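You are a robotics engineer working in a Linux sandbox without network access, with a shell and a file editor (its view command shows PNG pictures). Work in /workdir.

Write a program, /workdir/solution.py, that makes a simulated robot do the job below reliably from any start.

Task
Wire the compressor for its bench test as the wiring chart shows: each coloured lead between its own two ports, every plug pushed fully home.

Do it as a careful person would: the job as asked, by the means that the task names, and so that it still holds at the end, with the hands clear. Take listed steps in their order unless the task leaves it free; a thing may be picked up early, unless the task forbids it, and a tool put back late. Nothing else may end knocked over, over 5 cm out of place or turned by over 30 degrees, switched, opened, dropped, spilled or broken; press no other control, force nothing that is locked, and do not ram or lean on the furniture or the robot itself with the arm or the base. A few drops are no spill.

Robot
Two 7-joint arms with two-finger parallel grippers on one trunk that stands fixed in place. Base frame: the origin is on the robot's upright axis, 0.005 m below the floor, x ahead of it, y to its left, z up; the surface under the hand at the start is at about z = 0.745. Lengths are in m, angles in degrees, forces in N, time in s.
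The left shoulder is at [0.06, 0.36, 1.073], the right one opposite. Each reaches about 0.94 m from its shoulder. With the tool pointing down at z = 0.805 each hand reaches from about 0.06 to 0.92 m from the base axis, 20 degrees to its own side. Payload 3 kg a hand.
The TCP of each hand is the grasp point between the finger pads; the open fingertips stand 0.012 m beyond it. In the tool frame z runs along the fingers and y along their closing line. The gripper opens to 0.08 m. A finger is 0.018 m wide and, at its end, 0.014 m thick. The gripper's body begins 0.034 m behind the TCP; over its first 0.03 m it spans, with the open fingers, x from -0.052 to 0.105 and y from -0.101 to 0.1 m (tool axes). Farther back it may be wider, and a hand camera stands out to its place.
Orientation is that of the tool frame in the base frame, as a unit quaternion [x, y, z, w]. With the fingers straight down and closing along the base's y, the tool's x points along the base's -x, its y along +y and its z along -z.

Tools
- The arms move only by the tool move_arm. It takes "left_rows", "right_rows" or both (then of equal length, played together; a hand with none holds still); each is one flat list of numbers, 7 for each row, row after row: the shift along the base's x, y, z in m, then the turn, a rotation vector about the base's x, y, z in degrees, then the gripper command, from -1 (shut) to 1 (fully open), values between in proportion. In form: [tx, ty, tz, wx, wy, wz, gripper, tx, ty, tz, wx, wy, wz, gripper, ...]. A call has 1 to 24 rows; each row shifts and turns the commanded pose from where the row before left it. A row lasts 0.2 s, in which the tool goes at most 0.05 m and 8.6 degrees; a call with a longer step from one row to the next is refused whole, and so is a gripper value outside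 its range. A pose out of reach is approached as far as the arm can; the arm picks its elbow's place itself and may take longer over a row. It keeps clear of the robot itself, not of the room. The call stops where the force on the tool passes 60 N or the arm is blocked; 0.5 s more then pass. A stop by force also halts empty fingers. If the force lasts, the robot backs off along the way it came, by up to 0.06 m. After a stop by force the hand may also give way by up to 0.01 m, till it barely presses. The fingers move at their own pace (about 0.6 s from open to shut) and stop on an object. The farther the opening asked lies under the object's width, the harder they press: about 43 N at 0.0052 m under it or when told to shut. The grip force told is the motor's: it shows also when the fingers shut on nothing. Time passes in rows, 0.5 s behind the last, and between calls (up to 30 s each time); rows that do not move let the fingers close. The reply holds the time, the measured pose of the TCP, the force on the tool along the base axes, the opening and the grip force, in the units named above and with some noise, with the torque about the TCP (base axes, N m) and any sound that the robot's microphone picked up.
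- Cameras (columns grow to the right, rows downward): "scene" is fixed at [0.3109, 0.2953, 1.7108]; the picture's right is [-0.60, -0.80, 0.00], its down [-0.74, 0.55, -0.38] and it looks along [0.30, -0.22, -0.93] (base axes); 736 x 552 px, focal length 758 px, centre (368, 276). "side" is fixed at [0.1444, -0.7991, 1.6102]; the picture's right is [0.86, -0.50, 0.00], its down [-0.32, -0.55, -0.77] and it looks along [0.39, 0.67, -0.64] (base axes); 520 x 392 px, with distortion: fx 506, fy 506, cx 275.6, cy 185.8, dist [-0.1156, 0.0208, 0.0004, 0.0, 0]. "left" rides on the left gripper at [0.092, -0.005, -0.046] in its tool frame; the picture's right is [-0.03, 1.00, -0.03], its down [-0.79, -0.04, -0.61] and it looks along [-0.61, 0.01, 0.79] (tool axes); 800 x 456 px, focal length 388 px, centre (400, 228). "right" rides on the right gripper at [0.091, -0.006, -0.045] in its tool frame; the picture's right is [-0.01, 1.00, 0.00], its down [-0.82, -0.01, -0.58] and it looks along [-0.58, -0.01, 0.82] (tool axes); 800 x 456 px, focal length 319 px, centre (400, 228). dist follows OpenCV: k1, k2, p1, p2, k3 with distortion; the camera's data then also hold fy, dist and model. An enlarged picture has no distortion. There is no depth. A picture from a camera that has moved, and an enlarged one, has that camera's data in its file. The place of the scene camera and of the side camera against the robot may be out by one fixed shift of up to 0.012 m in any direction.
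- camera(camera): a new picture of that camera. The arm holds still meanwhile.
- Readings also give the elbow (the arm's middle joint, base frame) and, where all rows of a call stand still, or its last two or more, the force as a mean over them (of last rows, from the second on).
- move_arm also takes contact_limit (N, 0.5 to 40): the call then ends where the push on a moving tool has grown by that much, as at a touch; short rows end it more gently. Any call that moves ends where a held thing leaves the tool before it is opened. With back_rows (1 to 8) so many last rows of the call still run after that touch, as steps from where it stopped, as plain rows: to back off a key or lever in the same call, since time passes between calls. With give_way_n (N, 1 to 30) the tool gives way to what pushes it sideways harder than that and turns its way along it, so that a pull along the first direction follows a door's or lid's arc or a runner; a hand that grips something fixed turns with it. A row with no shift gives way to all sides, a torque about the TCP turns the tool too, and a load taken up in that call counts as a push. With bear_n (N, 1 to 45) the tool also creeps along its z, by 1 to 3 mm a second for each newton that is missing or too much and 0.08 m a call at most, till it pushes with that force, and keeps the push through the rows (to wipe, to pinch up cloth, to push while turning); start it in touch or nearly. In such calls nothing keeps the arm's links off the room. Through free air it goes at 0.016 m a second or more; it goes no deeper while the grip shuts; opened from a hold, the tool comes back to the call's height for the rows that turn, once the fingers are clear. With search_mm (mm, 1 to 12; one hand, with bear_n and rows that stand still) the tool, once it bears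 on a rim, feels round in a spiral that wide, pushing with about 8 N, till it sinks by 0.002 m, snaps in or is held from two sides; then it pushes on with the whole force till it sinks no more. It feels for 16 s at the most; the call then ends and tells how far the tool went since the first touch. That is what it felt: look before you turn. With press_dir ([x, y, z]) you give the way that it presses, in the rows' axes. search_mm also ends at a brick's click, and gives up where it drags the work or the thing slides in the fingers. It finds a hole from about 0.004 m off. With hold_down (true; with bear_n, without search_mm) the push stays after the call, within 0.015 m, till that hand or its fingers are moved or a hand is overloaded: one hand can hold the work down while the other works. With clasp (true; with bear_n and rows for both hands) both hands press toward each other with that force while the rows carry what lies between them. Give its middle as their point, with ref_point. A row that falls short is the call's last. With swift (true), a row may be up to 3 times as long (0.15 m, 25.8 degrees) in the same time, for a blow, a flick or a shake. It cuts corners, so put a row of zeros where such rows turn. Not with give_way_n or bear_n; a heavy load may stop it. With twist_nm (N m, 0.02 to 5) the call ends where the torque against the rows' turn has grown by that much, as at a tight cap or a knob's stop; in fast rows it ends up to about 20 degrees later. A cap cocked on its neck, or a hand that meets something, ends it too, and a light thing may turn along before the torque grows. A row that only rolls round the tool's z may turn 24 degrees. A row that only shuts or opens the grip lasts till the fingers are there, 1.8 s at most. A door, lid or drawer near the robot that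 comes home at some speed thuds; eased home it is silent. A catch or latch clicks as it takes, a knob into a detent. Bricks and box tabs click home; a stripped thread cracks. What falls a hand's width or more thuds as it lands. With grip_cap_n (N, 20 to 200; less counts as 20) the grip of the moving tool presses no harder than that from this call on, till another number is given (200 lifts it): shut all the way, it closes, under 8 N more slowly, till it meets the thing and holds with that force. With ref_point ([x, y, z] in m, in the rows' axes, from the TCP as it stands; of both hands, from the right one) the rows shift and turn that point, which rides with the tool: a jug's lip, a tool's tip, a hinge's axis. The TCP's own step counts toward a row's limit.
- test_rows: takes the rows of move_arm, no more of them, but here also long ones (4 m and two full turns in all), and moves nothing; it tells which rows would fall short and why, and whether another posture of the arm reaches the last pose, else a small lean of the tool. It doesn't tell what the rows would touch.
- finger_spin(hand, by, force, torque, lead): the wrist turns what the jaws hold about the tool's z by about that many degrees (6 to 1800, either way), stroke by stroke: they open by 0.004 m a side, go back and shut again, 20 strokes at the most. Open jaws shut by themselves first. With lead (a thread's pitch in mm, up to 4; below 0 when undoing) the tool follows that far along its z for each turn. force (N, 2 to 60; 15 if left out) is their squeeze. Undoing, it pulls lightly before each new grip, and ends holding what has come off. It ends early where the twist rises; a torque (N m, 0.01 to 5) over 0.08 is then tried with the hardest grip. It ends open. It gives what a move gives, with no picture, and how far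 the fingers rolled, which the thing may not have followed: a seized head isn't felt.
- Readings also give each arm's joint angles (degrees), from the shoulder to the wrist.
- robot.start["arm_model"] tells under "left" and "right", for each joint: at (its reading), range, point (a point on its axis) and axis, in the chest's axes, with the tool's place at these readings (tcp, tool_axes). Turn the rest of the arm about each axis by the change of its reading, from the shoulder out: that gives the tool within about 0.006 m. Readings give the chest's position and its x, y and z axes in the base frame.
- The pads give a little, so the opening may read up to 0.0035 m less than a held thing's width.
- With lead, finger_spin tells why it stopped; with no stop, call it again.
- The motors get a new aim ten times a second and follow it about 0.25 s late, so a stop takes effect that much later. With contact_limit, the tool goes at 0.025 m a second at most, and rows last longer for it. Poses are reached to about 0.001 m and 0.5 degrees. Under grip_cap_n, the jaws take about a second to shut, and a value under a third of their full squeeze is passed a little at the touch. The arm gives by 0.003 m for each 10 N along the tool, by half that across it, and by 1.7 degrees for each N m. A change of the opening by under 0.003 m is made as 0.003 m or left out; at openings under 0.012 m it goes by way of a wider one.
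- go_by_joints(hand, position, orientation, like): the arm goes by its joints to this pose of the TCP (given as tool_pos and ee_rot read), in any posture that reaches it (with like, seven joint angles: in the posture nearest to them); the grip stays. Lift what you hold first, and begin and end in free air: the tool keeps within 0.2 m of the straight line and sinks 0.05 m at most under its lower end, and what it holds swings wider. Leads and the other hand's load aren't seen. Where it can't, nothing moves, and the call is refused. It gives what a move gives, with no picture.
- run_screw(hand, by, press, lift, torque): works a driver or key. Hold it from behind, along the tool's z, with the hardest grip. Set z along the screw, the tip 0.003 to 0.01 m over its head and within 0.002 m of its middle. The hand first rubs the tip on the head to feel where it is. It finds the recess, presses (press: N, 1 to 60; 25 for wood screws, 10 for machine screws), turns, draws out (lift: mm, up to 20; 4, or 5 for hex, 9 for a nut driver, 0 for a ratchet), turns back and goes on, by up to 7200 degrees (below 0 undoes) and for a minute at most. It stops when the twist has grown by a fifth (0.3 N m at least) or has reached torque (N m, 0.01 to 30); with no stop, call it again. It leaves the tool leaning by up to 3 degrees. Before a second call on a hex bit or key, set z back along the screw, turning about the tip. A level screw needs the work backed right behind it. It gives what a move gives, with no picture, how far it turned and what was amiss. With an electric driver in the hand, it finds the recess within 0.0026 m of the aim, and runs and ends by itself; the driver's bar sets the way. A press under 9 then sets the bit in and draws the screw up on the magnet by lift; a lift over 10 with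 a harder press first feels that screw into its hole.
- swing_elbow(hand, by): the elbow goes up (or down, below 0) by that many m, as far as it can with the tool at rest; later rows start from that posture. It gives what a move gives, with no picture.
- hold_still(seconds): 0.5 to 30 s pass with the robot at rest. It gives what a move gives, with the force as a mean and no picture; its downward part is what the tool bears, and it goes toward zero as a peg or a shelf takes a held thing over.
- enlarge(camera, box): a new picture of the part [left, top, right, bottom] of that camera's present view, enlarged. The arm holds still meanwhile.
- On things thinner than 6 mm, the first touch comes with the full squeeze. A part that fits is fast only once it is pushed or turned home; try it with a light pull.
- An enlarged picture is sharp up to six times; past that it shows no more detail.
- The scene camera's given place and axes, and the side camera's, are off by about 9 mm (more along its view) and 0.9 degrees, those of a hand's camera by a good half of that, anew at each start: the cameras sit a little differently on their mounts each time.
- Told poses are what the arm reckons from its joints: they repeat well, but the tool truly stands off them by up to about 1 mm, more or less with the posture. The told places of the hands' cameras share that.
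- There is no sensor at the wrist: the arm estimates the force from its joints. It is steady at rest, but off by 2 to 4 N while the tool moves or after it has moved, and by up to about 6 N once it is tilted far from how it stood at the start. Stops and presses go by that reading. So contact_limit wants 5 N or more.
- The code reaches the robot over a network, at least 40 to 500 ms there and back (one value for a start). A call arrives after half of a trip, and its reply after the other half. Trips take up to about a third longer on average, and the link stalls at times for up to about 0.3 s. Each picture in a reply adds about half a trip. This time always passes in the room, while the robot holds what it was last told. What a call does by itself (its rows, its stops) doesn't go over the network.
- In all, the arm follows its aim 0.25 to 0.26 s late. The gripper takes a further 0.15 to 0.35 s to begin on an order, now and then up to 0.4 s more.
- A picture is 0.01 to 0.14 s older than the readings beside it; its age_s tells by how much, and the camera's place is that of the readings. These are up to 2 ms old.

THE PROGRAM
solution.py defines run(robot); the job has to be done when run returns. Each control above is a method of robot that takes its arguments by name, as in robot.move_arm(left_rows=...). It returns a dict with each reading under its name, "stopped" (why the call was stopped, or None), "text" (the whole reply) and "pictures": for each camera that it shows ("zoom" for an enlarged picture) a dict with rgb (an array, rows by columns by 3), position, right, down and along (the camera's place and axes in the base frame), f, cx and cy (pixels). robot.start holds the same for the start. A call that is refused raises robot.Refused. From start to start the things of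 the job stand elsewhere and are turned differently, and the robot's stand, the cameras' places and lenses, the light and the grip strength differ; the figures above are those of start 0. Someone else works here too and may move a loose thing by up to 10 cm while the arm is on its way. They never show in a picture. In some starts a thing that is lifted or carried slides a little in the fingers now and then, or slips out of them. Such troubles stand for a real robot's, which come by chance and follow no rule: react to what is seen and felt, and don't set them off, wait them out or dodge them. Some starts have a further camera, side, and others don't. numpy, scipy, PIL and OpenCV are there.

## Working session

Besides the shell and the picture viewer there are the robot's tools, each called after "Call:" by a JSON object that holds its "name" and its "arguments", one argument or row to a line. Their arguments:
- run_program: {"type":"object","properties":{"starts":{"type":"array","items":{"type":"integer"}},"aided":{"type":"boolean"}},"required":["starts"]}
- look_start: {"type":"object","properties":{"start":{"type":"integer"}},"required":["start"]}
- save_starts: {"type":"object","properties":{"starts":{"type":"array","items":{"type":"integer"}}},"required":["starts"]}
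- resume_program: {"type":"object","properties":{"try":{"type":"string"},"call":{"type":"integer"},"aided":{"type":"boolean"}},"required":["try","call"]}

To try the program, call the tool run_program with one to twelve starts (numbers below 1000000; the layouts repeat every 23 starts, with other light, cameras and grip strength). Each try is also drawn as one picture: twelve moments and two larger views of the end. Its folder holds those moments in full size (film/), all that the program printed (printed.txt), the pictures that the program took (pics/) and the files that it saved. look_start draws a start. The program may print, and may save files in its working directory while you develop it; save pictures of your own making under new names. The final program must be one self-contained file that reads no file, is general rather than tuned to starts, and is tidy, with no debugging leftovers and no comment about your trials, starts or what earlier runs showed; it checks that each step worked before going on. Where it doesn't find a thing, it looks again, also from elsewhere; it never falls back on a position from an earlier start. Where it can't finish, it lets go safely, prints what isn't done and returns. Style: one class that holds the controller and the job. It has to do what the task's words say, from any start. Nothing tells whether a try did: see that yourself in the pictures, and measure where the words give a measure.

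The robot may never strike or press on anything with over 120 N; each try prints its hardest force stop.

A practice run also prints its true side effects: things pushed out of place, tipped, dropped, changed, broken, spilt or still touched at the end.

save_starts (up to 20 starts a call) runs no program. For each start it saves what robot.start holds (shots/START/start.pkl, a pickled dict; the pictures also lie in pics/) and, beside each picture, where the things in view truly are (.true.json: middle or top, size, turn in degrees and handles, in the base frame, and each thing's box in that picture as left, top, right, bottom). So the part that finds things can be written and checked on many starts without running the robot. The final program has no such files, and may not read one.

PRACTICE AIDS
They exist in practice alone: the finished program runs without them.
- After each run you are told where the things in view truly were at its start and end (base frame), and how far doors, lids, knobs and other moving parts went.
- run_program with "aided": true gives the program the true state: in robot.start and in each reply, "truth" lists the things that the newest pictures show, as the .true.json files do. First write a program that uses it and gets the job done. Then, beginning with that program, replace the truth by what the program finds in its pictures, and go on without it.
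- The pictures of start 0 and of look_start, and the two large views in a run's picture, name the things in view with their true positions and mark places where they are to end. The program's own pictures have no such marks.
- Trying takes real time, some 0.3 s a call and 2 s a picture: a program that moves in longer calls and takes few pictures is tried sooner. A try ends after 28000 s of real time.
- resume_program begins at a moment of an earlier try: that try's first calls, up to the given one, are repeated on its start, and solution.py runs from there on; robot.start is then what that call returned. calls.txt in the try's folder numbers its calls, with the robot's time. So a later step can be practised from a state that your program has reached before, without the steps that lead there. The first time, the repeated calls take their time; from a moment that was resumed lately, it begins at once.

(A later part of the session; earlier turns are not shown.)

Call:
{"name": "run_program", "arguments": {
  "starts": [82,83,85,88,89,92,93,94,96,97,98,100]
}}

```text
start 82: the program ran to its end; ended at 1482 s after 865 calls; force stops 0; side effects: none; picture: runs/015_start82/film.png
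truly, at the start (base frame, m): brown test lead middle [0.747, 0.13, 0.737]; brown test plug middle [0.736, 0.319, 0.741], turned -8.0 degrees; brown test plug middle [0.76, -0.059, 0.741], turned -5.0 degrees; black test lead middle [0.718, 0.182, 0.738]; black test plug middle [0.706, 0.446, 0.741], turned -120.0 degrees; black test plug middle [0.705, -0.083, 0.741], turned -1.0 degrees; blue test lead middle [0.715, 0.272, 0.738]; blue test plug middle [0.728, 0.509, 0.741], turned 1.0 degrees; blue test plug middle [0.681, 0.039, 0.741], turned 163.0 degrees; red test lead middle [0.741, -0.025, 0.738]; red test plug middle [0.761, 0.193, 0.741], turned -29.0 degrees; red test plug middle [0.72, -0.244, 0.741], turned -169.0 degrees; yellow test lead middle [0.585, 0.167, 0.737]; yellow test plug middle [0.58, 0.386, 0.741], turned 3.0 degrees; yellow test plug middle [0.557, -0.049, 0.741], turned -18.0 degrees; green test lead middle [0.612, 0.137, 0.737]
truly, at the end (base frame, m): brown test lead middle [0.681, 0.307, 0.749]; brown test plug middle [0.773, 0.395, 0.763], turned -86.0 degrees; brown test plug middle [0.783, 0.231, 0.763], turned -144.0 degrees; black test lead middle [0.674, 0.042, 0.745]; black test plug middle [0.786, 0.193, 0.763], turned -71.0 degrees; black test plug middle [0.806, -0.098, 0.763], turned -95.0 degrees; blue test lead middle [0.67, 0.225, 0.747]; blue test plug middle [0.775, 0.357, 0.763], turned 83.0 degrees; blue test plug middle [0.793, 0.106, 0.763], turned -95.0 degrees; red test lead middle [0.695, -0.04, 0.746]; red test plug middle [0.796, 0.068, 0.763], turned 90.0 degrees; red test plug middle [0.809, -0.136, 0.763], turned 138.0 degrees; yellow test lead middle [0.696, -0.076, 0.748]; yellow test plug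 middle [0.799, 0.03, 0.763], turned 19.0 degrees; yellow test plug middle [0.811, -0.174, 0.763], turned -163.0 degrees; green test lead middle [0.663, 0.123, 0.746]
All leads are wired as the chart shows.

start 83: the program ran to its end; ended at 2021 s after 1094 calls; force stops 0; side effects: none; picture: runs/015_start83/film.png
truly, at the start (base frame, m): brown test lead middle [0.698, 0.285, 0.746]; brown test plug middle [0.699, 0.476, 0.748], turned 172.0 degrees; brown test plug middle [0.714, 0.093, 0.748], turned 0.0 degrees; black test lead middle [0.698, 0.079, 0.744]; black test plug middle [0.734, 0.343, 0.748], turned -16.0 degrees; black test plug middle [0.66, -0.185, 0.748], turned -5.0 degrees; blue test lead middle [0.688, 0.249, 0.748]; blue test plug middle [0.75, 0.48, 0.749], turned -94.0 degrees; blue test plug middle [0.614, 0.02, 0.748], turned -1.0 degrees; red test lead middle [0.588, 0.035, 0.744]; red test plug middle [0.562, 0.255, 0.748], turned 15.0 degrees; red test plug middle [0.613, -0.186, 0.748], turned 17.0 degrees; yellow test lead middle [0.66, 0.191, 0.746]; yellow test plug middle [0.598, 0.403, 0.748], turned 12.0 degrees; yellow test plug middle [0.704, -0.024, 0.749], turned -81.0 degrees; green test lead middle [0.528, 0.101, 0.744]
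truly, at the end (base frame, m): brown test lead middle [0.645, 0.305, 0.756]; brown test plug middle [0.745, 0.385, 0.772], turned 78.0 degrees; brown test plug middle [0.741, 0.219, 0.773], turned 89.0 degrees; black test lead middle [0.614, 0.039, 0.752]; black test plug middle [0.74, 0.178, 0.773], turned 70.0 degrees; black test plug middle [0.735, -0.11, 0.773], turned -100.0 degrees; blue test lead middle [0.625, 0.224, 0.755]; blue test plug middle [0.744, 0.343, 0.773], turned -74.0 degrees; blue test plug middle [0.738, 0.095, 0.773], turned -157.0 degrees; red test lead middle [0.625, -0.045, 0.757]; red test plug middle [0.738, 0.054, 0.773], turned 53.0 degrees; red test plug middle [0.734, -0.152, 0.772], turned -110.0 degrees; yellow test lead middle [0.627, -0.084, 0.756]; yellow test plug middle [0.737, 0.012, 0.772], turned 33.0 degrees; yellow test plug middle [0.734, -0.194, 0.773], turned 97.0 degrees; green test lead middle [0.608, 0.121, 0.755]
A step failed and will be tried anew: the green lead is not in the fingers
A step failed and will be tried anew: the red lead is not in the fingers
All leads are wired as the chart shows.

start 85: the program ran to its end; ended at 1506 s after 832 calls; force stops 0; side effects: none; picture: runs/015_start85/film.png
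truly, at the start (base frame, m): brown test lead middle [0.693, 0.166, 0.737]; brown test plug middle [0.701, 0.356, 0.741], turned -9.0 degrees; brown test plug middle [0.685, -0.024, 0.741], turned -6.0 degrees; black test lead middle [0.658, -0.013, 0.736]; black test plug middle [0.648, 0.252, 0.741], turned 10.0 degrees; black test plug middle [0.668, -0.278, 0.741], turned 19.0 degrees; blue test lead middle [0.722, 0.188, 0.737]; blue test plug middle [0.722, 0.428, 0.741], turned 12.0 degrees; blue test plug middle [0.722, -0.052, 0.741], turned 11.0 degrees; red test lead middle [0.594, -0.074, 0.737]; red test plug middle [0.574, 0.145, 0.741], turned 6.0 degrees; red test plug middle [0.614, -0.293, 0.741], turned 8.0 degrees; yellow test lead middle [0.522, 0.247, 0.737]; yellow test plug middle [0.535, 0.465, 0.741], turned 3.0 degrees; yellow test plug middle [0.449, 0.047, 0.741], turned -36.0 degrees; green test lead middle [0.551, 0.192, 0.736]
truly, at the end (base frame, m): brown test lead middle [0.644, 0.242, 0.752]; brown test plug middle [0.742, 0.324, 0.763], turned -90.0 degrees; brown test plug middle [0.742, 0.16, 0.763], turned -120.0 degrees; black test lead middle [0.619, -0.023, 0.745]; black test plug middle [0.742, 0.121, 0.763], turned 36.0 degrees; black test plug middle [0.742, -0.17, 0.763], turned -129.0 degrees; blue test lead middle [0.628, 0.163, 0.746]; blue test plug middle [0.742, 0.285, 0.763], turned -89.0 degrees; blue test plug middle [0.743, 0.034, 0.763], turned -91.0 degrees; red test lead middle [0.632, -0.105, 0.748]; red test plug middle [0.742, -0.005, 0.763], turned 30.0 degrees; red test plug middle [0.741, -0.209, 0.763], turned 116.0 degrees; yellow test lead middle [0.633, -0.142, 0.75]; yellow test plug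 middle [0.743, -0.044, 0.763], turned 61.0 degrees; yellow test plug middle [0.742, -0.248, 0.763], turned -165.0 degrees; green test lead middle [0.614, 0.059, 0.747]
All leads are wired as the chart shows.

start 88: the program ran to its end; ended at 1718 s after 968 calls; force stops 0; side effects: none; picture: runs/015_start88/film.png
truly, at the start (base frame, m): brown test lead middle [0.691, 0.341, 0.751]; brown test plug middle [0.672, 0.531, 0.755], turned 4.0 degrees; brown test plug middle [0.71, 0.15, 0.755], turned 6.0 degrees; black test lead middle [0.685, 0.167, 0.75]; black test plug middle [0.665, 0.433, 0.755], turned 18.0 degrees; black test plug middle [0.703, -0.099, 0.755], turned 29.0 degrees; blue test lead middle [0.619, 0.213, 0.75]; blue test plug middle [0.602, 0.452, 0.755], turned 4.0 degrees; blue test plug middle [0.668, -0.023, 0.755], turned 35.0 degrees; red test lead middle [0.606, 0.119, 0.751]; red test plug middle [0.567, 0.336, 0.755], turned 12.0 degrees; red test plug middle [0.653, -0.098, 0.755], turned 30.0 degrees; yellow test lead middle [0.551, 0.351, 0.751]; yellow test plug middle [0.576, 0.57, 0.755], turned -12.0 degrees; yellow test plug middle [0.527, 0.13, 0.755], turned -8.0 degrees; green test lead middle [0.479, 0.136, 0.75]
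truly, at the end (base frame, m): brown test lead middle [0.606, 0.394, 0.765]; brown test plug middle [0.697, 0.488, 0.779], turned -85.0 degrees; brown test plug middle [0.711, 0.323, 0.779], turned -86.0 degrees; black test lead middle [0.603, 0.13, 0.759]; black test plug middle [0.714, 0.282, 0.779], turned 24.0 degrees; black test plug middle [0.739, -0.006, 0.779], turned -88.0 degrees; blue test lead middle [0.597, 0.323, 0.762]; blue test plug middle [0.7, 0.447, 0.779], turned -97.0 degrees; blue test plug middle [0.721, 0.199, 0.779], turned 98.0 degrees; red test lead middle [0.624, 0.047, 0.762]; red test plug middle [0.725, 0.158, 0.779], turned 80.0 degrees; red test plug middle [0.742, -0.047, 0.779], turned 103.0 degrees; yellow test lead middle [0.627, 0.007, 0.763]; yellow test plug middle [0.728, 0.117, 0.779], turned 83.0 degrees; yellow test plug middle [0.746, -0.088, 0.779], turned -83.0 degrees; green test lead middle [0.589, 0.213, 0.762]
All leads are wired as the chart shows.

start 89: the program ran to its end; ended at 1929 s after 862 calls; force stops 0; side effects: none; picture: runs/015_start89/film.png
truly, at the start (base frame, m): brown test lead middle [0.734, 0.136, 0.75]; brown test plug middle [0.701, 0.322, 0.753], turned -180.0 degrees; brown test plug middle [0.779, -0.048, 0.753], turned 13.0 degrees; black test lead middle [0.732, 0.14, 0.749]; black test plug middle [0.722, 0.404, 0.753], turned -3.0 degrees; black test plug middle [0.742, -0.124, 0.753], turned -2.0 degrees; blue test lead middle [0.749, 0.275, 0.749]; blue test plug middle [0.732, 0.514, 0.753], turned 5.0 degrees; blue test plug middle [0.766, 0.036, 0.753], turned 13.0 degrees; red test lead middle [0.616, 0.051, 0.749]; red test plug middle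 [0.596, 0.255, 0.753], turned -20.0 degrees; red test plug middle [0.69, -0.151, 0.753], turned 9.0 degrees; yellow test lead middle [0.544, 0.277, 0.749]; yellow test plug middle [0.559, 0.497, 0.753], turned -3.0 degrees; yellow test plug middle [0.528, 0.058, 0.753], turned -2.0 degrees; green test lead middle [0.619, 0.074, 0.75]
truly, at the end (base frame, m): brown test lead middle [0.658, 0.304, 0.763]; brown test plug middle [0.745, 0.396, 0.775], turned -82.0 degrees; brown test plug middle [0.764, 0.232, 0.775], turned -138.0 degrees; black test lead middle [0.662, 0.039, 0.757]; black test plug middle [0.767, 0.194, 0.775], turned 11.0 degrees; black test plug middle [0.8, -0.095, 0.775], turned -130.0 degrees; blue test lead middle [0.651, 0.222, 0.758]; blue test plug middle [0.75, 0.358, 0.775], turned -77.0 degrees; blue test plug middle [0.778, 0.107, 0.775], turned -86.0 degrees; red test lead middle [0.685, -0.041, 0.76]; red test plug middle [0.783, 0.069, 0.775], turned 88.0 degrees; red test plug middle [0.803, -0.134, 0.775], turned -94.0 degrees; yellow test lead middle [0.689, -0.078, 0.762]; yellow test plug middle [0.786, 0.031, 0.775], turned 0.0 degrees; yellow test plug middle [0.808, -0.172, 0.775], turned -67.0 degrees; green test lead middle [0.648, 0.119, 0.759]
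All leads are wired as the chart shows.

start 92: the program ran to its end; ended at 1545 s after 919 calls; force stops 0; side effects: none; picture: runs/015_start92/film.png
truly, at the start (base frame, m): brown test lead middle [0.67, 0.202, 0.747]; brown test plug middle [0.679, 0.394, 0.752], turned -6.0 degrees; brown test plug middle [0.661, 0.01, 0.752], turned -4.0 degrees; black test lead middle [0.689, 0.017, 0.747]; black test plug middle [0.729, 0.281, 0.752], turned 9.0 degrees; black test plug middle [0.649, -0.247, 0.752], turned 20.0 degrees; blue test lead middle [0.612, 0.148, 0.747]; blue test plug middle [0.624, 0.39, 0.752], turned 22.0 degrees; blue test plug middle [0.6, -0.094, 0.752], turned 17.0 degrees; red test lead middle [0.586, 0.003, 0.747]; red test plug middle [0.575, 0.225, 0.752], turned 13.0 degrees; red test plug middle [0.597, -0.219, 0.752], turned 16.0 degrees; yellow test lead middle [0.567, 0.177, 0.747]; yellow test plug middle [0.589, 0.398, 0.752], turned 1.0 degrees; yellow test plug middle [0.546, -0.045, 0.752], turned 6.0 degrees; green test lead middle [0.501, 0.122, 0.747]
truly, at the end (base frame, m): brown test lead middle [0.646, 0.248, 0.761]; brown test plug middle [0.749, 0.325, 0.776], turned 86.0 degrees; brown test plug middle [0.739, 0.159, 0.776], turned 87.0 degrees; black test lead middle [0.606, -0.042, 0.758]; black test plug middle [0.735, 0.117, 0.776], turned 87.0 degrees; black test plug middle [0.718, -0.17, 0.776], turned 86.0 degrees; blue test lead middle [0.622, 0.166, 0.757]; blue test plug middle [0.746, 0.283, 0.776], turned 60.0 degrees; blue test plug middle [0.729, 0.036, 0.776], turned 87.0 degrees; red test lead middle [0.61, -0.101, 0.76]; red test plug middle [0.726, -0.006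, 0.776], turned 55.0 degrees; red test plug middle [0.716, -0.212, 0.776], turned -95.0 degrees; yellow test lead middle [0.608, -0.143, 0.761]; yellow test plug middle [0.724, -0.048, 0.776], turned 47.0 degrees; yellow test plug middle [0.714, -0.254, 0.776], turned -105.0 degrees; green test lead middle [0.6, 0.066, 0.758]
All leads are wired as the chart shows.

start 93: the program ran to its end; ended at 1505 s after 841 calls; force stops 0; side effects: none; picture: runs/015_start93/film.png
truly, at the start (base frame, m): brown test lead middle [0.71, 0.206, 0.737]; brown test plug middle [0.687, 0.394, 0.741], turned 0.0 degrees; brown test plug middle [0.733, 0.017, 0.741], turned 3.0 degrees; black test lead middle [0.689, 0.032, 0.738]; black test plug middle [0.673, 0.295, 0.741], turned 3.0 degrees; black test plug middle [0.707, -0.229, 0.741], turned 6.0 degrees; blue test lead middle [0.669, 0.099, 0.738]; blue test plug middle [0.608, 0.331, 0.741], turned 11.0 degrees; blue test plug middle [0.711, -0.135, 0.741], turned -84.0 degrees; red test lead middle [0.716, -0.058, 0.737]; red test plug middle [0.69, 0.161, 0.741], turned 8.0 degrees; red test plug middle [0.742, -0.276, 0.741], turned 10.0 degrees; yellow test lead middle [0.584, 0.196, 0.738]; yellow test plug middle [0.571, 0.415, 0.741], turned -178.0 degrees; yellow test plug middle [0.595, -0.024, 0.741], turned -12.0 degrees; green test lead middle [0.587, 0.059, 0.736]
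truly, at the end (base frame, m): brown test lead middle [0.66, 0.295, 0.748]; brown test plug middle [0.75, 0.385, 0.763], turned -85.0 degrees; brown test plug middle [0.764, 0.221, 0.763], turned -96.0 degrees; black test lead middle [0.657, 0.028, 0.745]; black test plug middle [0.767, 0.182, 0.763], turned 49.0 degrees; black test plug middle [0.792, -0.108, 0.763], turned -100.0 degrees; blue test lead middle [0.65, 0.209, 0.747]; blue test plug middle [0.752, 0.346, 0.763], turned 63.0 degrees; blue test plug middle [0.775, 0.096, 0.763], turned -113.0 degrees; red test lead middle [0.677, -0.051, 0.747]; red test plug middle [0.777, 0.057, 0.763], turned 71.0 degrees; red test plug middle [0.794, -0.146, 0.763], turned -87.0 degrees; yellow test lead middle [0.681, -0.09, 0.749]; yellow test plug middle [0.781, 0.019, 0.763], turned 77.0 degrees; yellow test plug middle [0.798, -0.185, 0.763], turned -7.0 degrees; green test lead middle [0.645, 0.111, 0.746]
All leads are wired as the chart shows.

start 94: the program ran to its end; ended at 2322 s after 1124 calls; force stops 0; side effects: none; picture: runs/015_start94/film.png
truly, at the start (base frame, m): brown test lead middle [0.774, 0.25, 0.735]; brown test plug middle [0.823, 0.433, 0.739], turned -22.0 degrees; brown test plug middle [0.725, 0.068, 0.739], turned -20.0 degrees; black test lead middle [0.707, 0.119, 0.735]; black test plug middle [0.72, 0.383, 0.739], turned 2.0 degrees; black test plug middle [0.693, -0.145, 0.739], turned 10.0 degrees; blue test lead middle [0.654, 0.114, 0.735]; blue test plug middle [0.664, 0.353, 0.739], turned 4.0 degrees; blue test plug middle [0.644, -0.125, 0.739], turned 5.0 degrees; red test lead middle [0.571, 0.067, 0.736]; red test plug middle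 [0.548, 0.284, 0.739], turned -164.0 degrees; red test plug middle [0.601, -0.15, 0.739], turned 8.0 degrees; yellow test lead middle [0.618, 0.176, 0.735]; yellow test plug middle [0.624, 0.395, 0.739], turned -1.0 degrees; yellow test plug middle [0.611, -0.043, 0.739], turned -1.0 degrees; green test lead middle [0.551, 0.057, 0.735]
truly, at the end (base frame, m): brown test lead middle [0.706, 0.254, 0.746]; brown test plug middle [0.806, 0.33, 0.761], turned -92.0 degrees; brown test plug middle [0.798, 0.167, 0.76], turned 102.0 degrees; black test lead middle [0.668, -0.009, 0.742]; black test plug middle [0.796, 0.13, 0.76], turned -75.0 degrees; black test plug middle [0.782, -0.163, 0.76], turned -115.0 degrees; blue test lead middle [0.686, 0.17, 0.745]; blue test plug middle [0.804, 0.293, 0.761], turned -96.0 degrees; blue test plug middle [0.794, 0.04, 0.76], turned -150.0 degrees; red test lead middle [0.678, -0.09, 0.75]; red test plug middle [0.792, 0.003, 0.76], turned -64.0 degrees; red test plug middle [0.781, -0.2, 0.761], turned -34.0 degrees; yellow test lead middle [0.676, -0.129, 0.749]; yellow test plug middle [0.79, -0.034, 0.76], turned -93.0 degrees; yellow test plug middle [0.779, -0.237, 0.76], turned -92.0 degrees; green test lead middle [0.667, 0.066, 0.745]
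All leads are wired as the chart shows.

start 96: the program ran to its end; ended at 1738 s after 777 calls; force stops 0; side effects: none; picture: runs/015_start96/film.png
truly, at the start (base frame, m): brown test lead middle [0.736, 0.141, 0.745]; brown test plug middle [0.7, 0.326, 0.749], turned 4.0 degrees; brown test plug middle [0.771, -0.045, 0.749], turned 6.0 degrees; black test lead middle [0.701, 0.007, 0.747]; black test plug middle [0.654, 0.263, 0.749], turned -3.0 degrees; black test plug middle [0.753, -0.251, 0.749], turned 15.0 degrees; blue test lead middle [0.683, 0.11, 0.746]; blue test plug middle [0.661, 0.343, 0.749], turned 23.0 degrees; blue test plug middle [0.673, -0.128, 0.749], turned 2.0 degrees; red test lead middle [0.648, -0.011, 0.745]; red test plug middle [0.611, 0.205, 0.749], turned 14.0 degrees; red test plug middle [0.686, -0.227, 0.749], turned 180.0 degrees; yellow test lead middle [0.529, 0.12, 0.745]; yellow test plug middle [0.465, 0.329, 0.749], turned 18.0 degrees; yellow test plug middle [0.594, -0.09, 0.749], turned 19.0 degrees; green test lead middle [0.577, 0.155, 0.745]
truly, at the end (base frame, m): brown test lead middle [0.667, 0.268, 0.757]; brown test plug middle [0.758, 0.355, 0.771], turned -86.0 degrees; brown test plug middle [0.769, 0.192, 0.771], turned -89.0 degrees; black test lead middle [0.66, 0.003, 0.753]; black test plug middle [0.771, 0.155, 0.771], turned -7.0 degrees; black test plug middle [0.791, -0.137, 0.771], turned -99.0 degrees; blue test lead middle [0.657, 0.187, 0.754]; blue test plug middle [0.76, 0.318, 0.771], turned 69.0 degrees; blue test plug middle [0.778, 0.066, 0.77], turned -91.0 degrees; red test lead middle [0.679, -0.077, 0.756]; red test plug middle [0.782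, 0.029, 0.771], turned -32.0 degrees; red test plug middle [0.793, -0.174, 0.771], turned -94.0 degrees; yellow test lead middle [0.682, -0.112, 0.758]; yellow test plug middle [0.784, -0.008, 0.771], turned -22.0 degrees; yellow test plug middle [0.795, -0.211, 0.77], turned -119.0 degrees; green test lead middle [0.649, 0.085, 0.755]
All leads are wired as the chart shows.

start 97: the program ran to its end; ended at 1551 s after 787 calls; force stops 0; side effects: none; picture: runs/015_start97/film.png
truly, at the start (base frame, m): brown test lead middle [0.717, 0.229, 0.748]; brown test plug middle [0.689, 0.416, 0.749], turned -169.0 degrees; brown test plug middle [0.732, 0.041, 0.748], turned -2.0 degrees; black test lead middle [0.713, 0.071, 0.745]; black test plug middle [0.76, 0.331, 0.748], turned 169.0 degrees; black test plug middle [0.682, -0.191, 0.748], turned -5.0 degrees; blue test lead middle [0.717, 0.168, 0.747]; blue test plug middle [0.749, 0.403, 0.748], turned -8.0 degrees; blue test plug middle [0.705, -0.069, 0.749], turned -92.0 degrees; red test lead middle [0.61, -0.048, 0.744]; red test plug middle [0.606, 0.171, 0.748], turned 2.0 degrees; red test plug middle [0.614, -0.267, 0.748], turned 4.0 degrees; yellow test lead middle [0.551, 0.225, 0.744]; yellow test plug middle [0.54, 0.444, 0.748], turned 4.0 degrees; yellow test plug middle [0.563, 0.006, 0.748], turned 5.0 degrees; green test lead middle [0.53, 0.045, 0.744]
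truly, at the end (base frame, m): brown test lead middle [0.668, 0.238, 0.763]; brown test plug middle [0.763, 0.322, 0.77], turned 92.0 degrees; brown test plug middle [0.765, 0.159, 0.77], turned 86.0 degrees; black test lead middle [0.646, -0.023, 0.752]; black test plug middle [0.765, 0.122, 0.77], turned -85.0 degrees; black test plug middle [0.77, -0.171, 0.77], turned 107.0 degrees; blue test lead middle [0.653, 0.15, 0.755]; blue test plug middle [0.763, 0.285, 0.77], turned -88.0 degrees; blue test plug middle [0.768, 0.032, 0.77], turned -90.0 degrees; red test lead middle [0.661, -0.105, 0.755]; red test plug middle [0.768, -0.005, 0.77], turned -60.0 degrees; red test plug middle [0.77, -0.208, 0.77], turned -96.0 degrees; yellow test lead middle [0.662, -0.142, 0.756]; yellow test plug middle [0.77, -0.042, 0.77], turned -24.0 degrees; yellow test plug middle [0.77, -0.245, 0.77], turned -113.0 degrees; green test lead middle [0.64, 0.059, 0.756]
All leads are wired as the chart shows.

start 98: the program ran to its end; ended at 1682 s after 994 calls; force stops 0; side effects: none; picture: runs/015_start98/film.png
truly, at the start (base frame, m): brown test lead middle [0.738, 0.074, 0.753]; brown test plug middle [0.73, 0.263, 0.755], turned 0.0 degrees; brown test plug middle [0.732, -0.115, 0.755], turned 174.0 degrees; black test lead middle [0.748, 0.105, 0.751]; black test plug middle [0.805, 0.362, 0.755], turned -15.0 degrees; black test plug middle [0.677, -0.148, 0.755], turned 165.0 degrees; blue test lead middle [0.66, 0.076, 0.752]; blue test plug middle [0.681, 0.314, 0.755], turned 0.0 degrees; blue test plug middle [0.64, -0.163, 0.755], turned -2.0 degrees; red test lead middle [0.624, -0.081, 0.752]; red test plug middle [0.621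, 0.138, 0.755], turned 0.0 degrees; red test plug middle [0.628, -0.301, 0.755], turned -1.0 degrees; yellow test lead middle [0.604, 0.165, 0.753]; yellow test plug middle [0.613, 0.384, 0.756], turned 175.0 degrees; yellow test plug middle [0.632, -0.047, 0.756], turned 22.0 degrees; green test lead middle [0.577, -0.072, 0.753]
truly, at the end (base frame, m): brown test lead middle [0.687, 0.202, 0.763]; brown test plug middle [0.786, 0.281, 0.778], turned 92.0 degrees; brown test plug middle [0.779, 0.117, 0.777], turned 88.0 degrees; black test lead middle [0.65, -0.064, 0.759]; black test plug middle [0.777, 0.079, 0.777], turned 87.0 degrees; black test plug middle [0.766, -0.213, 0.777], turned 88.0 degrees; blue test lead middle [0.667, 0.12, 0.761]; blue test plug middle [0.784, 0.243, 0.777], turned -93.0 degrees; blue test plug middle [0.776, -0.009, 0.777], turned -169.0 degrees; red test lead middle [0.66, -0.143, 0.762]; red test plug middle [0.774, -0.047, 0.777], turned 9.0 degrees; red test plug middle [0.764, -0.25, 0.777], turned -129.0 degrees; yellow test lead middle [0.661, -0.174, 0.764]; yellow test plug middle [0.771, -0.084, 0.777], turned -61.0 degrees; yellow test plug middle [0.762, -0.288, 0.778], turned -11.0 degrees; green test lead middle [0.647, 0.016, 0.762]
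All leads are wired as the chart shows.

start 100: the program ran to its end; ended at 1703 s after 930 calls; force stops 0; side effects: none; picture: runs/015_start100/film.png
truly, at the start (base frame, m): brown test lead middle [0.743, 0.207, 0.739]; brown test plug middle [0.756, 0.398, 0.742], turned 174.0 degrees; brown test plug middle [0.72, 0.017, 0.742], turned -15.0 degrees; black test lead middle [0.699, 0.002, 0.738]; black test plug middle [0.723, 0.265, 0.742], turned 163.0 degrees; black test plug middle [0.678, -0.263, 0.742], turned -6.0 degrees; blue test lead middle [0.708, 0.127, 0.739]; blue test plug middle [0.652, 0.358, 0.742], turned 180.0 degrees; blue test plug middle [0.75, -0.105, 0.742], turned -4.0 degrees; red test lead middle [0.525, 0.017, 0.738]; red test plug middle [0.477, 0.234, 0.742], turned 13.0 degrees; red test plug middle [0.572, -0.199, 0.742], turned -74.0 degrees; yellow test lead middle [0.592, 0.137, 0.739]; yellow test plug middle [0.607, 0.357, 0.742], turned -3.0 degrees; yellow test plug middle [0.581, -0.083, 0.742], turned 174.0 degrees; green test lead middle [0.57, -0.038, 0.738]
truly, at the end (base frame, m): brown test lead middle [0.653, 0.238, 0.754]; brown test plug middle [0.749, 0.322, 0.766], turned 91.0 degrees; brown test plug middle [0.753, 0.157, 0.766], turned 92.0 degrees; black test lead middle [0.632, -0.029, 0.746]; black test plug middle [0.754, 0.116, 0.766], turned 1.0 degrees; black test plug middle [0.759, -0.173, 0.766], turned 139.0 degrees; blue test lead middle [0.637, 0.153, 0.749]; blue test plug middle [0.75, 0.281, 0.766], turned -89.0 degrees; blue test plug middle [0.754, 0.032, 0.766], turned -104.0 degrees; red test lead middle [0.648, -0.111, 0.753]; red test plug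 middle [0.755, -0.009, 0.766], turned -44.0 degrees; red test plug middle [0.761, -0.214, 0.766], turned 114.0 degrees; yellow test lead middle [0.649, -0.153, 0.749]; yellow test plug middle [0.757, -0.05, 0.766], turned -49.0 degrees; yellow test plug middle [0.761, -0.255, 0.766], turned -90.0 degrees; green test lead middle [0.624, 0.052, 0.749]
All leads are wired as the chart shows.
```

```bash
cd /workdir && ls && cat fin.sh && sh fin.sh && wc final.py && awk 'length>120' final.py | head && python3 -m py_compile final.py && grep -n "note\|savez\|imwrite\|open(\|pickle\|start 0\|trial" final.py | head -20; ls runs | tail -15
```

```text
base.py
build.sh
cal007.pkl
dev.py
devrun.py
devwrap.py
e1.py
e2.py
e3.py
e4.py
e5.py
ed.py
fin.sh
final.py
fk.py
ins.py
lg.sh
mk.sh
mont.py
p12.py
p13.py
p14.py
p15.py
p16.py
p17.py
p18.py
p19.py
p20.py
pics
runs
shots
smoke.py
sol.py
solution.py
src
src_011
src_013
src_014
src_v1
start0
t1.py
t10.py
t12.py
t13.py
t14.py
t15.py
t16.py
t17.py
t18.py
t19.py
t2.py
t20.py
t21.py
t22.py
t23.py
t24.py
t25.py
t26.py
t27.py
t28.py
t29.py
t3.py
t30.py
t31.py
t32.py
t4.py
t5.py
t6.py
t7.py
t8.py
t9.py
v
cat src/[a-z]_*.py | grep -v 'robot.note' > final.py
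 1302  8339 69985 final.py
014_start77
014_start78
014_start79
015_start100
015_start82
015_start83
015_start85
015_start88
015_start89
015_start92
015_start93
015_start94
015_start96
015_start97
015_start98
```

```bash
cd /workdir && grep '## cross\|untwist\|## END' runs/015_*/calls.log | cut -c1-200 | head -80; for d in runs/015_*; do echo $d $(wc -l < $d/calls.txt) thud=$(grep -c -i thud $d/calls.log) ; done
```

```text
runs/015_start100/calls.log:## cross 1 bro/blu=O bla/blu=U red/gre=O yel/gre=UO
runs/015_start100/calls.log:## cross 2 bro/blu=O bla/blu=U red/gre=O yel/gre=UO
runs/015_start100/calls.log:## cross 3 bro/blu=O bla/blu=U yel/gre=UO
runs/015_start100/calls.log:## STEP 3 untwist yellow right plug at [-0.187 -0.394] hd -96 turn 0 lean 0 roll 0 behind 0.00 -> -1 [-0.258 -0.394] cpu 1.4
runs/015_start100/calls.log:## cross 4 bro/blu=O bla/blu=U yel/gre=U
runs/015_start100/calls.log:## cross 5 bro/blu=O bla/blu=U yel/gre=U
runs/015_start100/calls.log:## cross 6 bro/blu=O bla/blu=U
runs/015_start100/calls.log:## cross 7 bro/blu=O bla/blu=U
runs/015_start100/calls.log:## cross 8 bro/blu=O bla/blu=U
runs/015_start100/calls.log:## cross 9 bro/bla=O bro/blu=O bla/blu=U
runs/015_start100/calls.log:## cross 10 bro/red=O bro/yel=O bro/gre=O bla/blu=U
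runs/015_start100/calls.log:## cross 11 bla/blu=U
runs/015_start100/calls.log:## cross 12 bro/yel=O bla/blu=U
runs/015_start100/calls.log:## cross 13 bro/yel=O bla/blu=U
runs/015_start100/calls.log:## cross 14 bro/yel=O bla/blu=U
runs/015_start100/calls.log:## cross 15 bro/blu=U bro/yel=O bla/blu=U blu/gre=O
runs/015_start100/calls.log:## cross 16 bro/yel=O bla/blu=U
runs/015_start100/calls.log:## cross 17 bro/yel=O
runs/015_start100/calls.log:## cross 18 bro/yel=O
runs/015_start100/calls.log:## cross 19 bro/yel=O
runs/015_start100/calls.log:## cross 20 bro/yel=O
runs/015_start100/calls.log:## cross 21 bro/yel=O
runs/015_start100/calls.log:## cross 22 bro/yel=O
runs/015_start100/calls.log:## cross 23 bro/yel=O
runs/015_start100/calls.log:## cross 24 bro/yel=O
runs/015_start100/calls.log:## cross 25
runs/015_start100/calls.log:## cross 26
runs/015_start100/calls.log:## cross 27
runs/015_start100/calls.log:## cross 28
runs/015_start100/calls.log:## cross 29
runs/015_start100/calls.log:## cross 30
runs/015_start100/calls.log:## cross 31
runs/015_start100/calls.log:## cross 32
runs/015_start100/calls.log:## cross 33
runs/015_start100/calls.log:## cross 34
runs/015_start100/calls.log:## END home 12 steps 34 fails 0 origin [0.7593 0.3221 0.7347] 1.3 port z 0.0309
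runs/015_start82/calls.log:## cross 1 bro/red=U bla/blu=U
runs/015_start82/calls.log:## cross 2 bro/red=U bla/blu=U
runs/015_start82/calls.log:## cross 3 bro/red=U bla/blu=U
runs/015_start82/calls.log:## cross 4 bro/red=U bla/blu=U
runs/015_start82/calls.log:## cross 5 bro/red=U bla/blu=U
runs/015_start82/calls.log:## cross 6 bro/red=U
runs/015_start82/calls.log:## cross 7 bro/red=U
runs/015_start82/calls.log:## cross 8 bro/red=U
runs/015_start82/calls.log:## cross 9 bro/red=U
runs/015_start82/calls.log:## cross 10 bro/red=U
runs/015_start82/calls.log:## cross 11 bro/red=U
runs/015_start82/calls.log:## cross 12 bro/red=U
runs/015_start82/calls.log:## cross 13
runs/015_start82/calls.log:## cross 14
runs/015_start82/calls.log:## cross 15
runs/015_start82/calls.log:## cross 16
runs/015_start82/calls.log:## cross 17 bro/bla=O bro/blu=O bro/red=O bro/yel=O bro/gre=O
runs/015_start82/calls.log:## cross 18
runs/015_start82/calls.log:## cross 19
runs/015_start82/calls.log:## cross 20
runs/015_start82/calls.log:## cross 21
runs/015_start82/calls.log:## cross 22
runs/015_start82/calls.log:## cross 23
runs/015_start82/calls.log:## cross 24
runs/015_start82/calls.log:## cross 25
runs/015_start82/calls.log:## cross 26
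runs/015_start82/calls.log:## cross 27
runs/015_start82/calls.log:## cross 28
runs/015_start82/calls.log:## END home 12 steps 28 fails 0 origin [0.7826 0.3954 0.7341] 3.8 port z 0.029
runs/015_start83/calls.log:## cross 1 bro/bla=O bro/blu=U bla/yel=U blu/yel=U
runs/015_start83/calls.log:## cross 2 bro/bla=O bro/blu=U bla/yel=U blu/yel=U
runs/015_start83/calls.log:## cross 3 bro/bla=O bro/blu=U bla/yel=U blu/yel=U
runs/015_start83/calls.log:## cross 4 bro/bla=O bro/blu=U bla/yel=U blu/yel=U
runs/015_start83/calls.log:## cross 5 bro/bla=O bro/blu=U bla/yel=U blu/yel=U
runs/015_start83/calls.log:## cross 6 bro/bla=O bro/blu=U bla/yel=U blu/yel=U
runs/015_start83/calls.log:## cross 7 bro/bla=O bro/blu=U bla/yel=U blu/yel=U
runs/015_start83/calls.log:## cross 8 bro/bla=O bro/blu=U bla/yel=U blu/yel=U
runs/015_start83/calls.log:## cross 9 bro/bla=O bro/blu=U bla/yel=U blu/yel=U
runs/015_start83/calls.log:## cross 10 bro/bla=O bla/yel=U blu/yel=U
runs/015_start83/calls.log:## cross 11 bro/bla=O bla/yel=U blu/yel=U
runs/015_start83/calls.log:## cross 12 bro/bla=O bla/yel=U
runs/015_start83/calls.log:## cross 13 bro/bla=O blu/yel=U
runs/015_start83/calls.log:## cross 14 bro/bla=O blu/yel=U
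runs/015_start83/calls.log:## cross 15 bro/bla=O blu/yel=U
runs/015_start100 930 thud=0
runs/015_start82 865 thud=0
runs/015_start83 1094 thud=1
runs/015_start85 832 thud=0
runs/015_start88 968 thud=0
runs/015_start89 862 thud=0
runs/015_start92 919 thud=0
runs/015_start93 841 thud=0
runs/015_start94 1124 thud=0
runs/015_start96 777 thud=0
runs/015_start97 787 thud=0
runs/015_start98 994 thud=0
```

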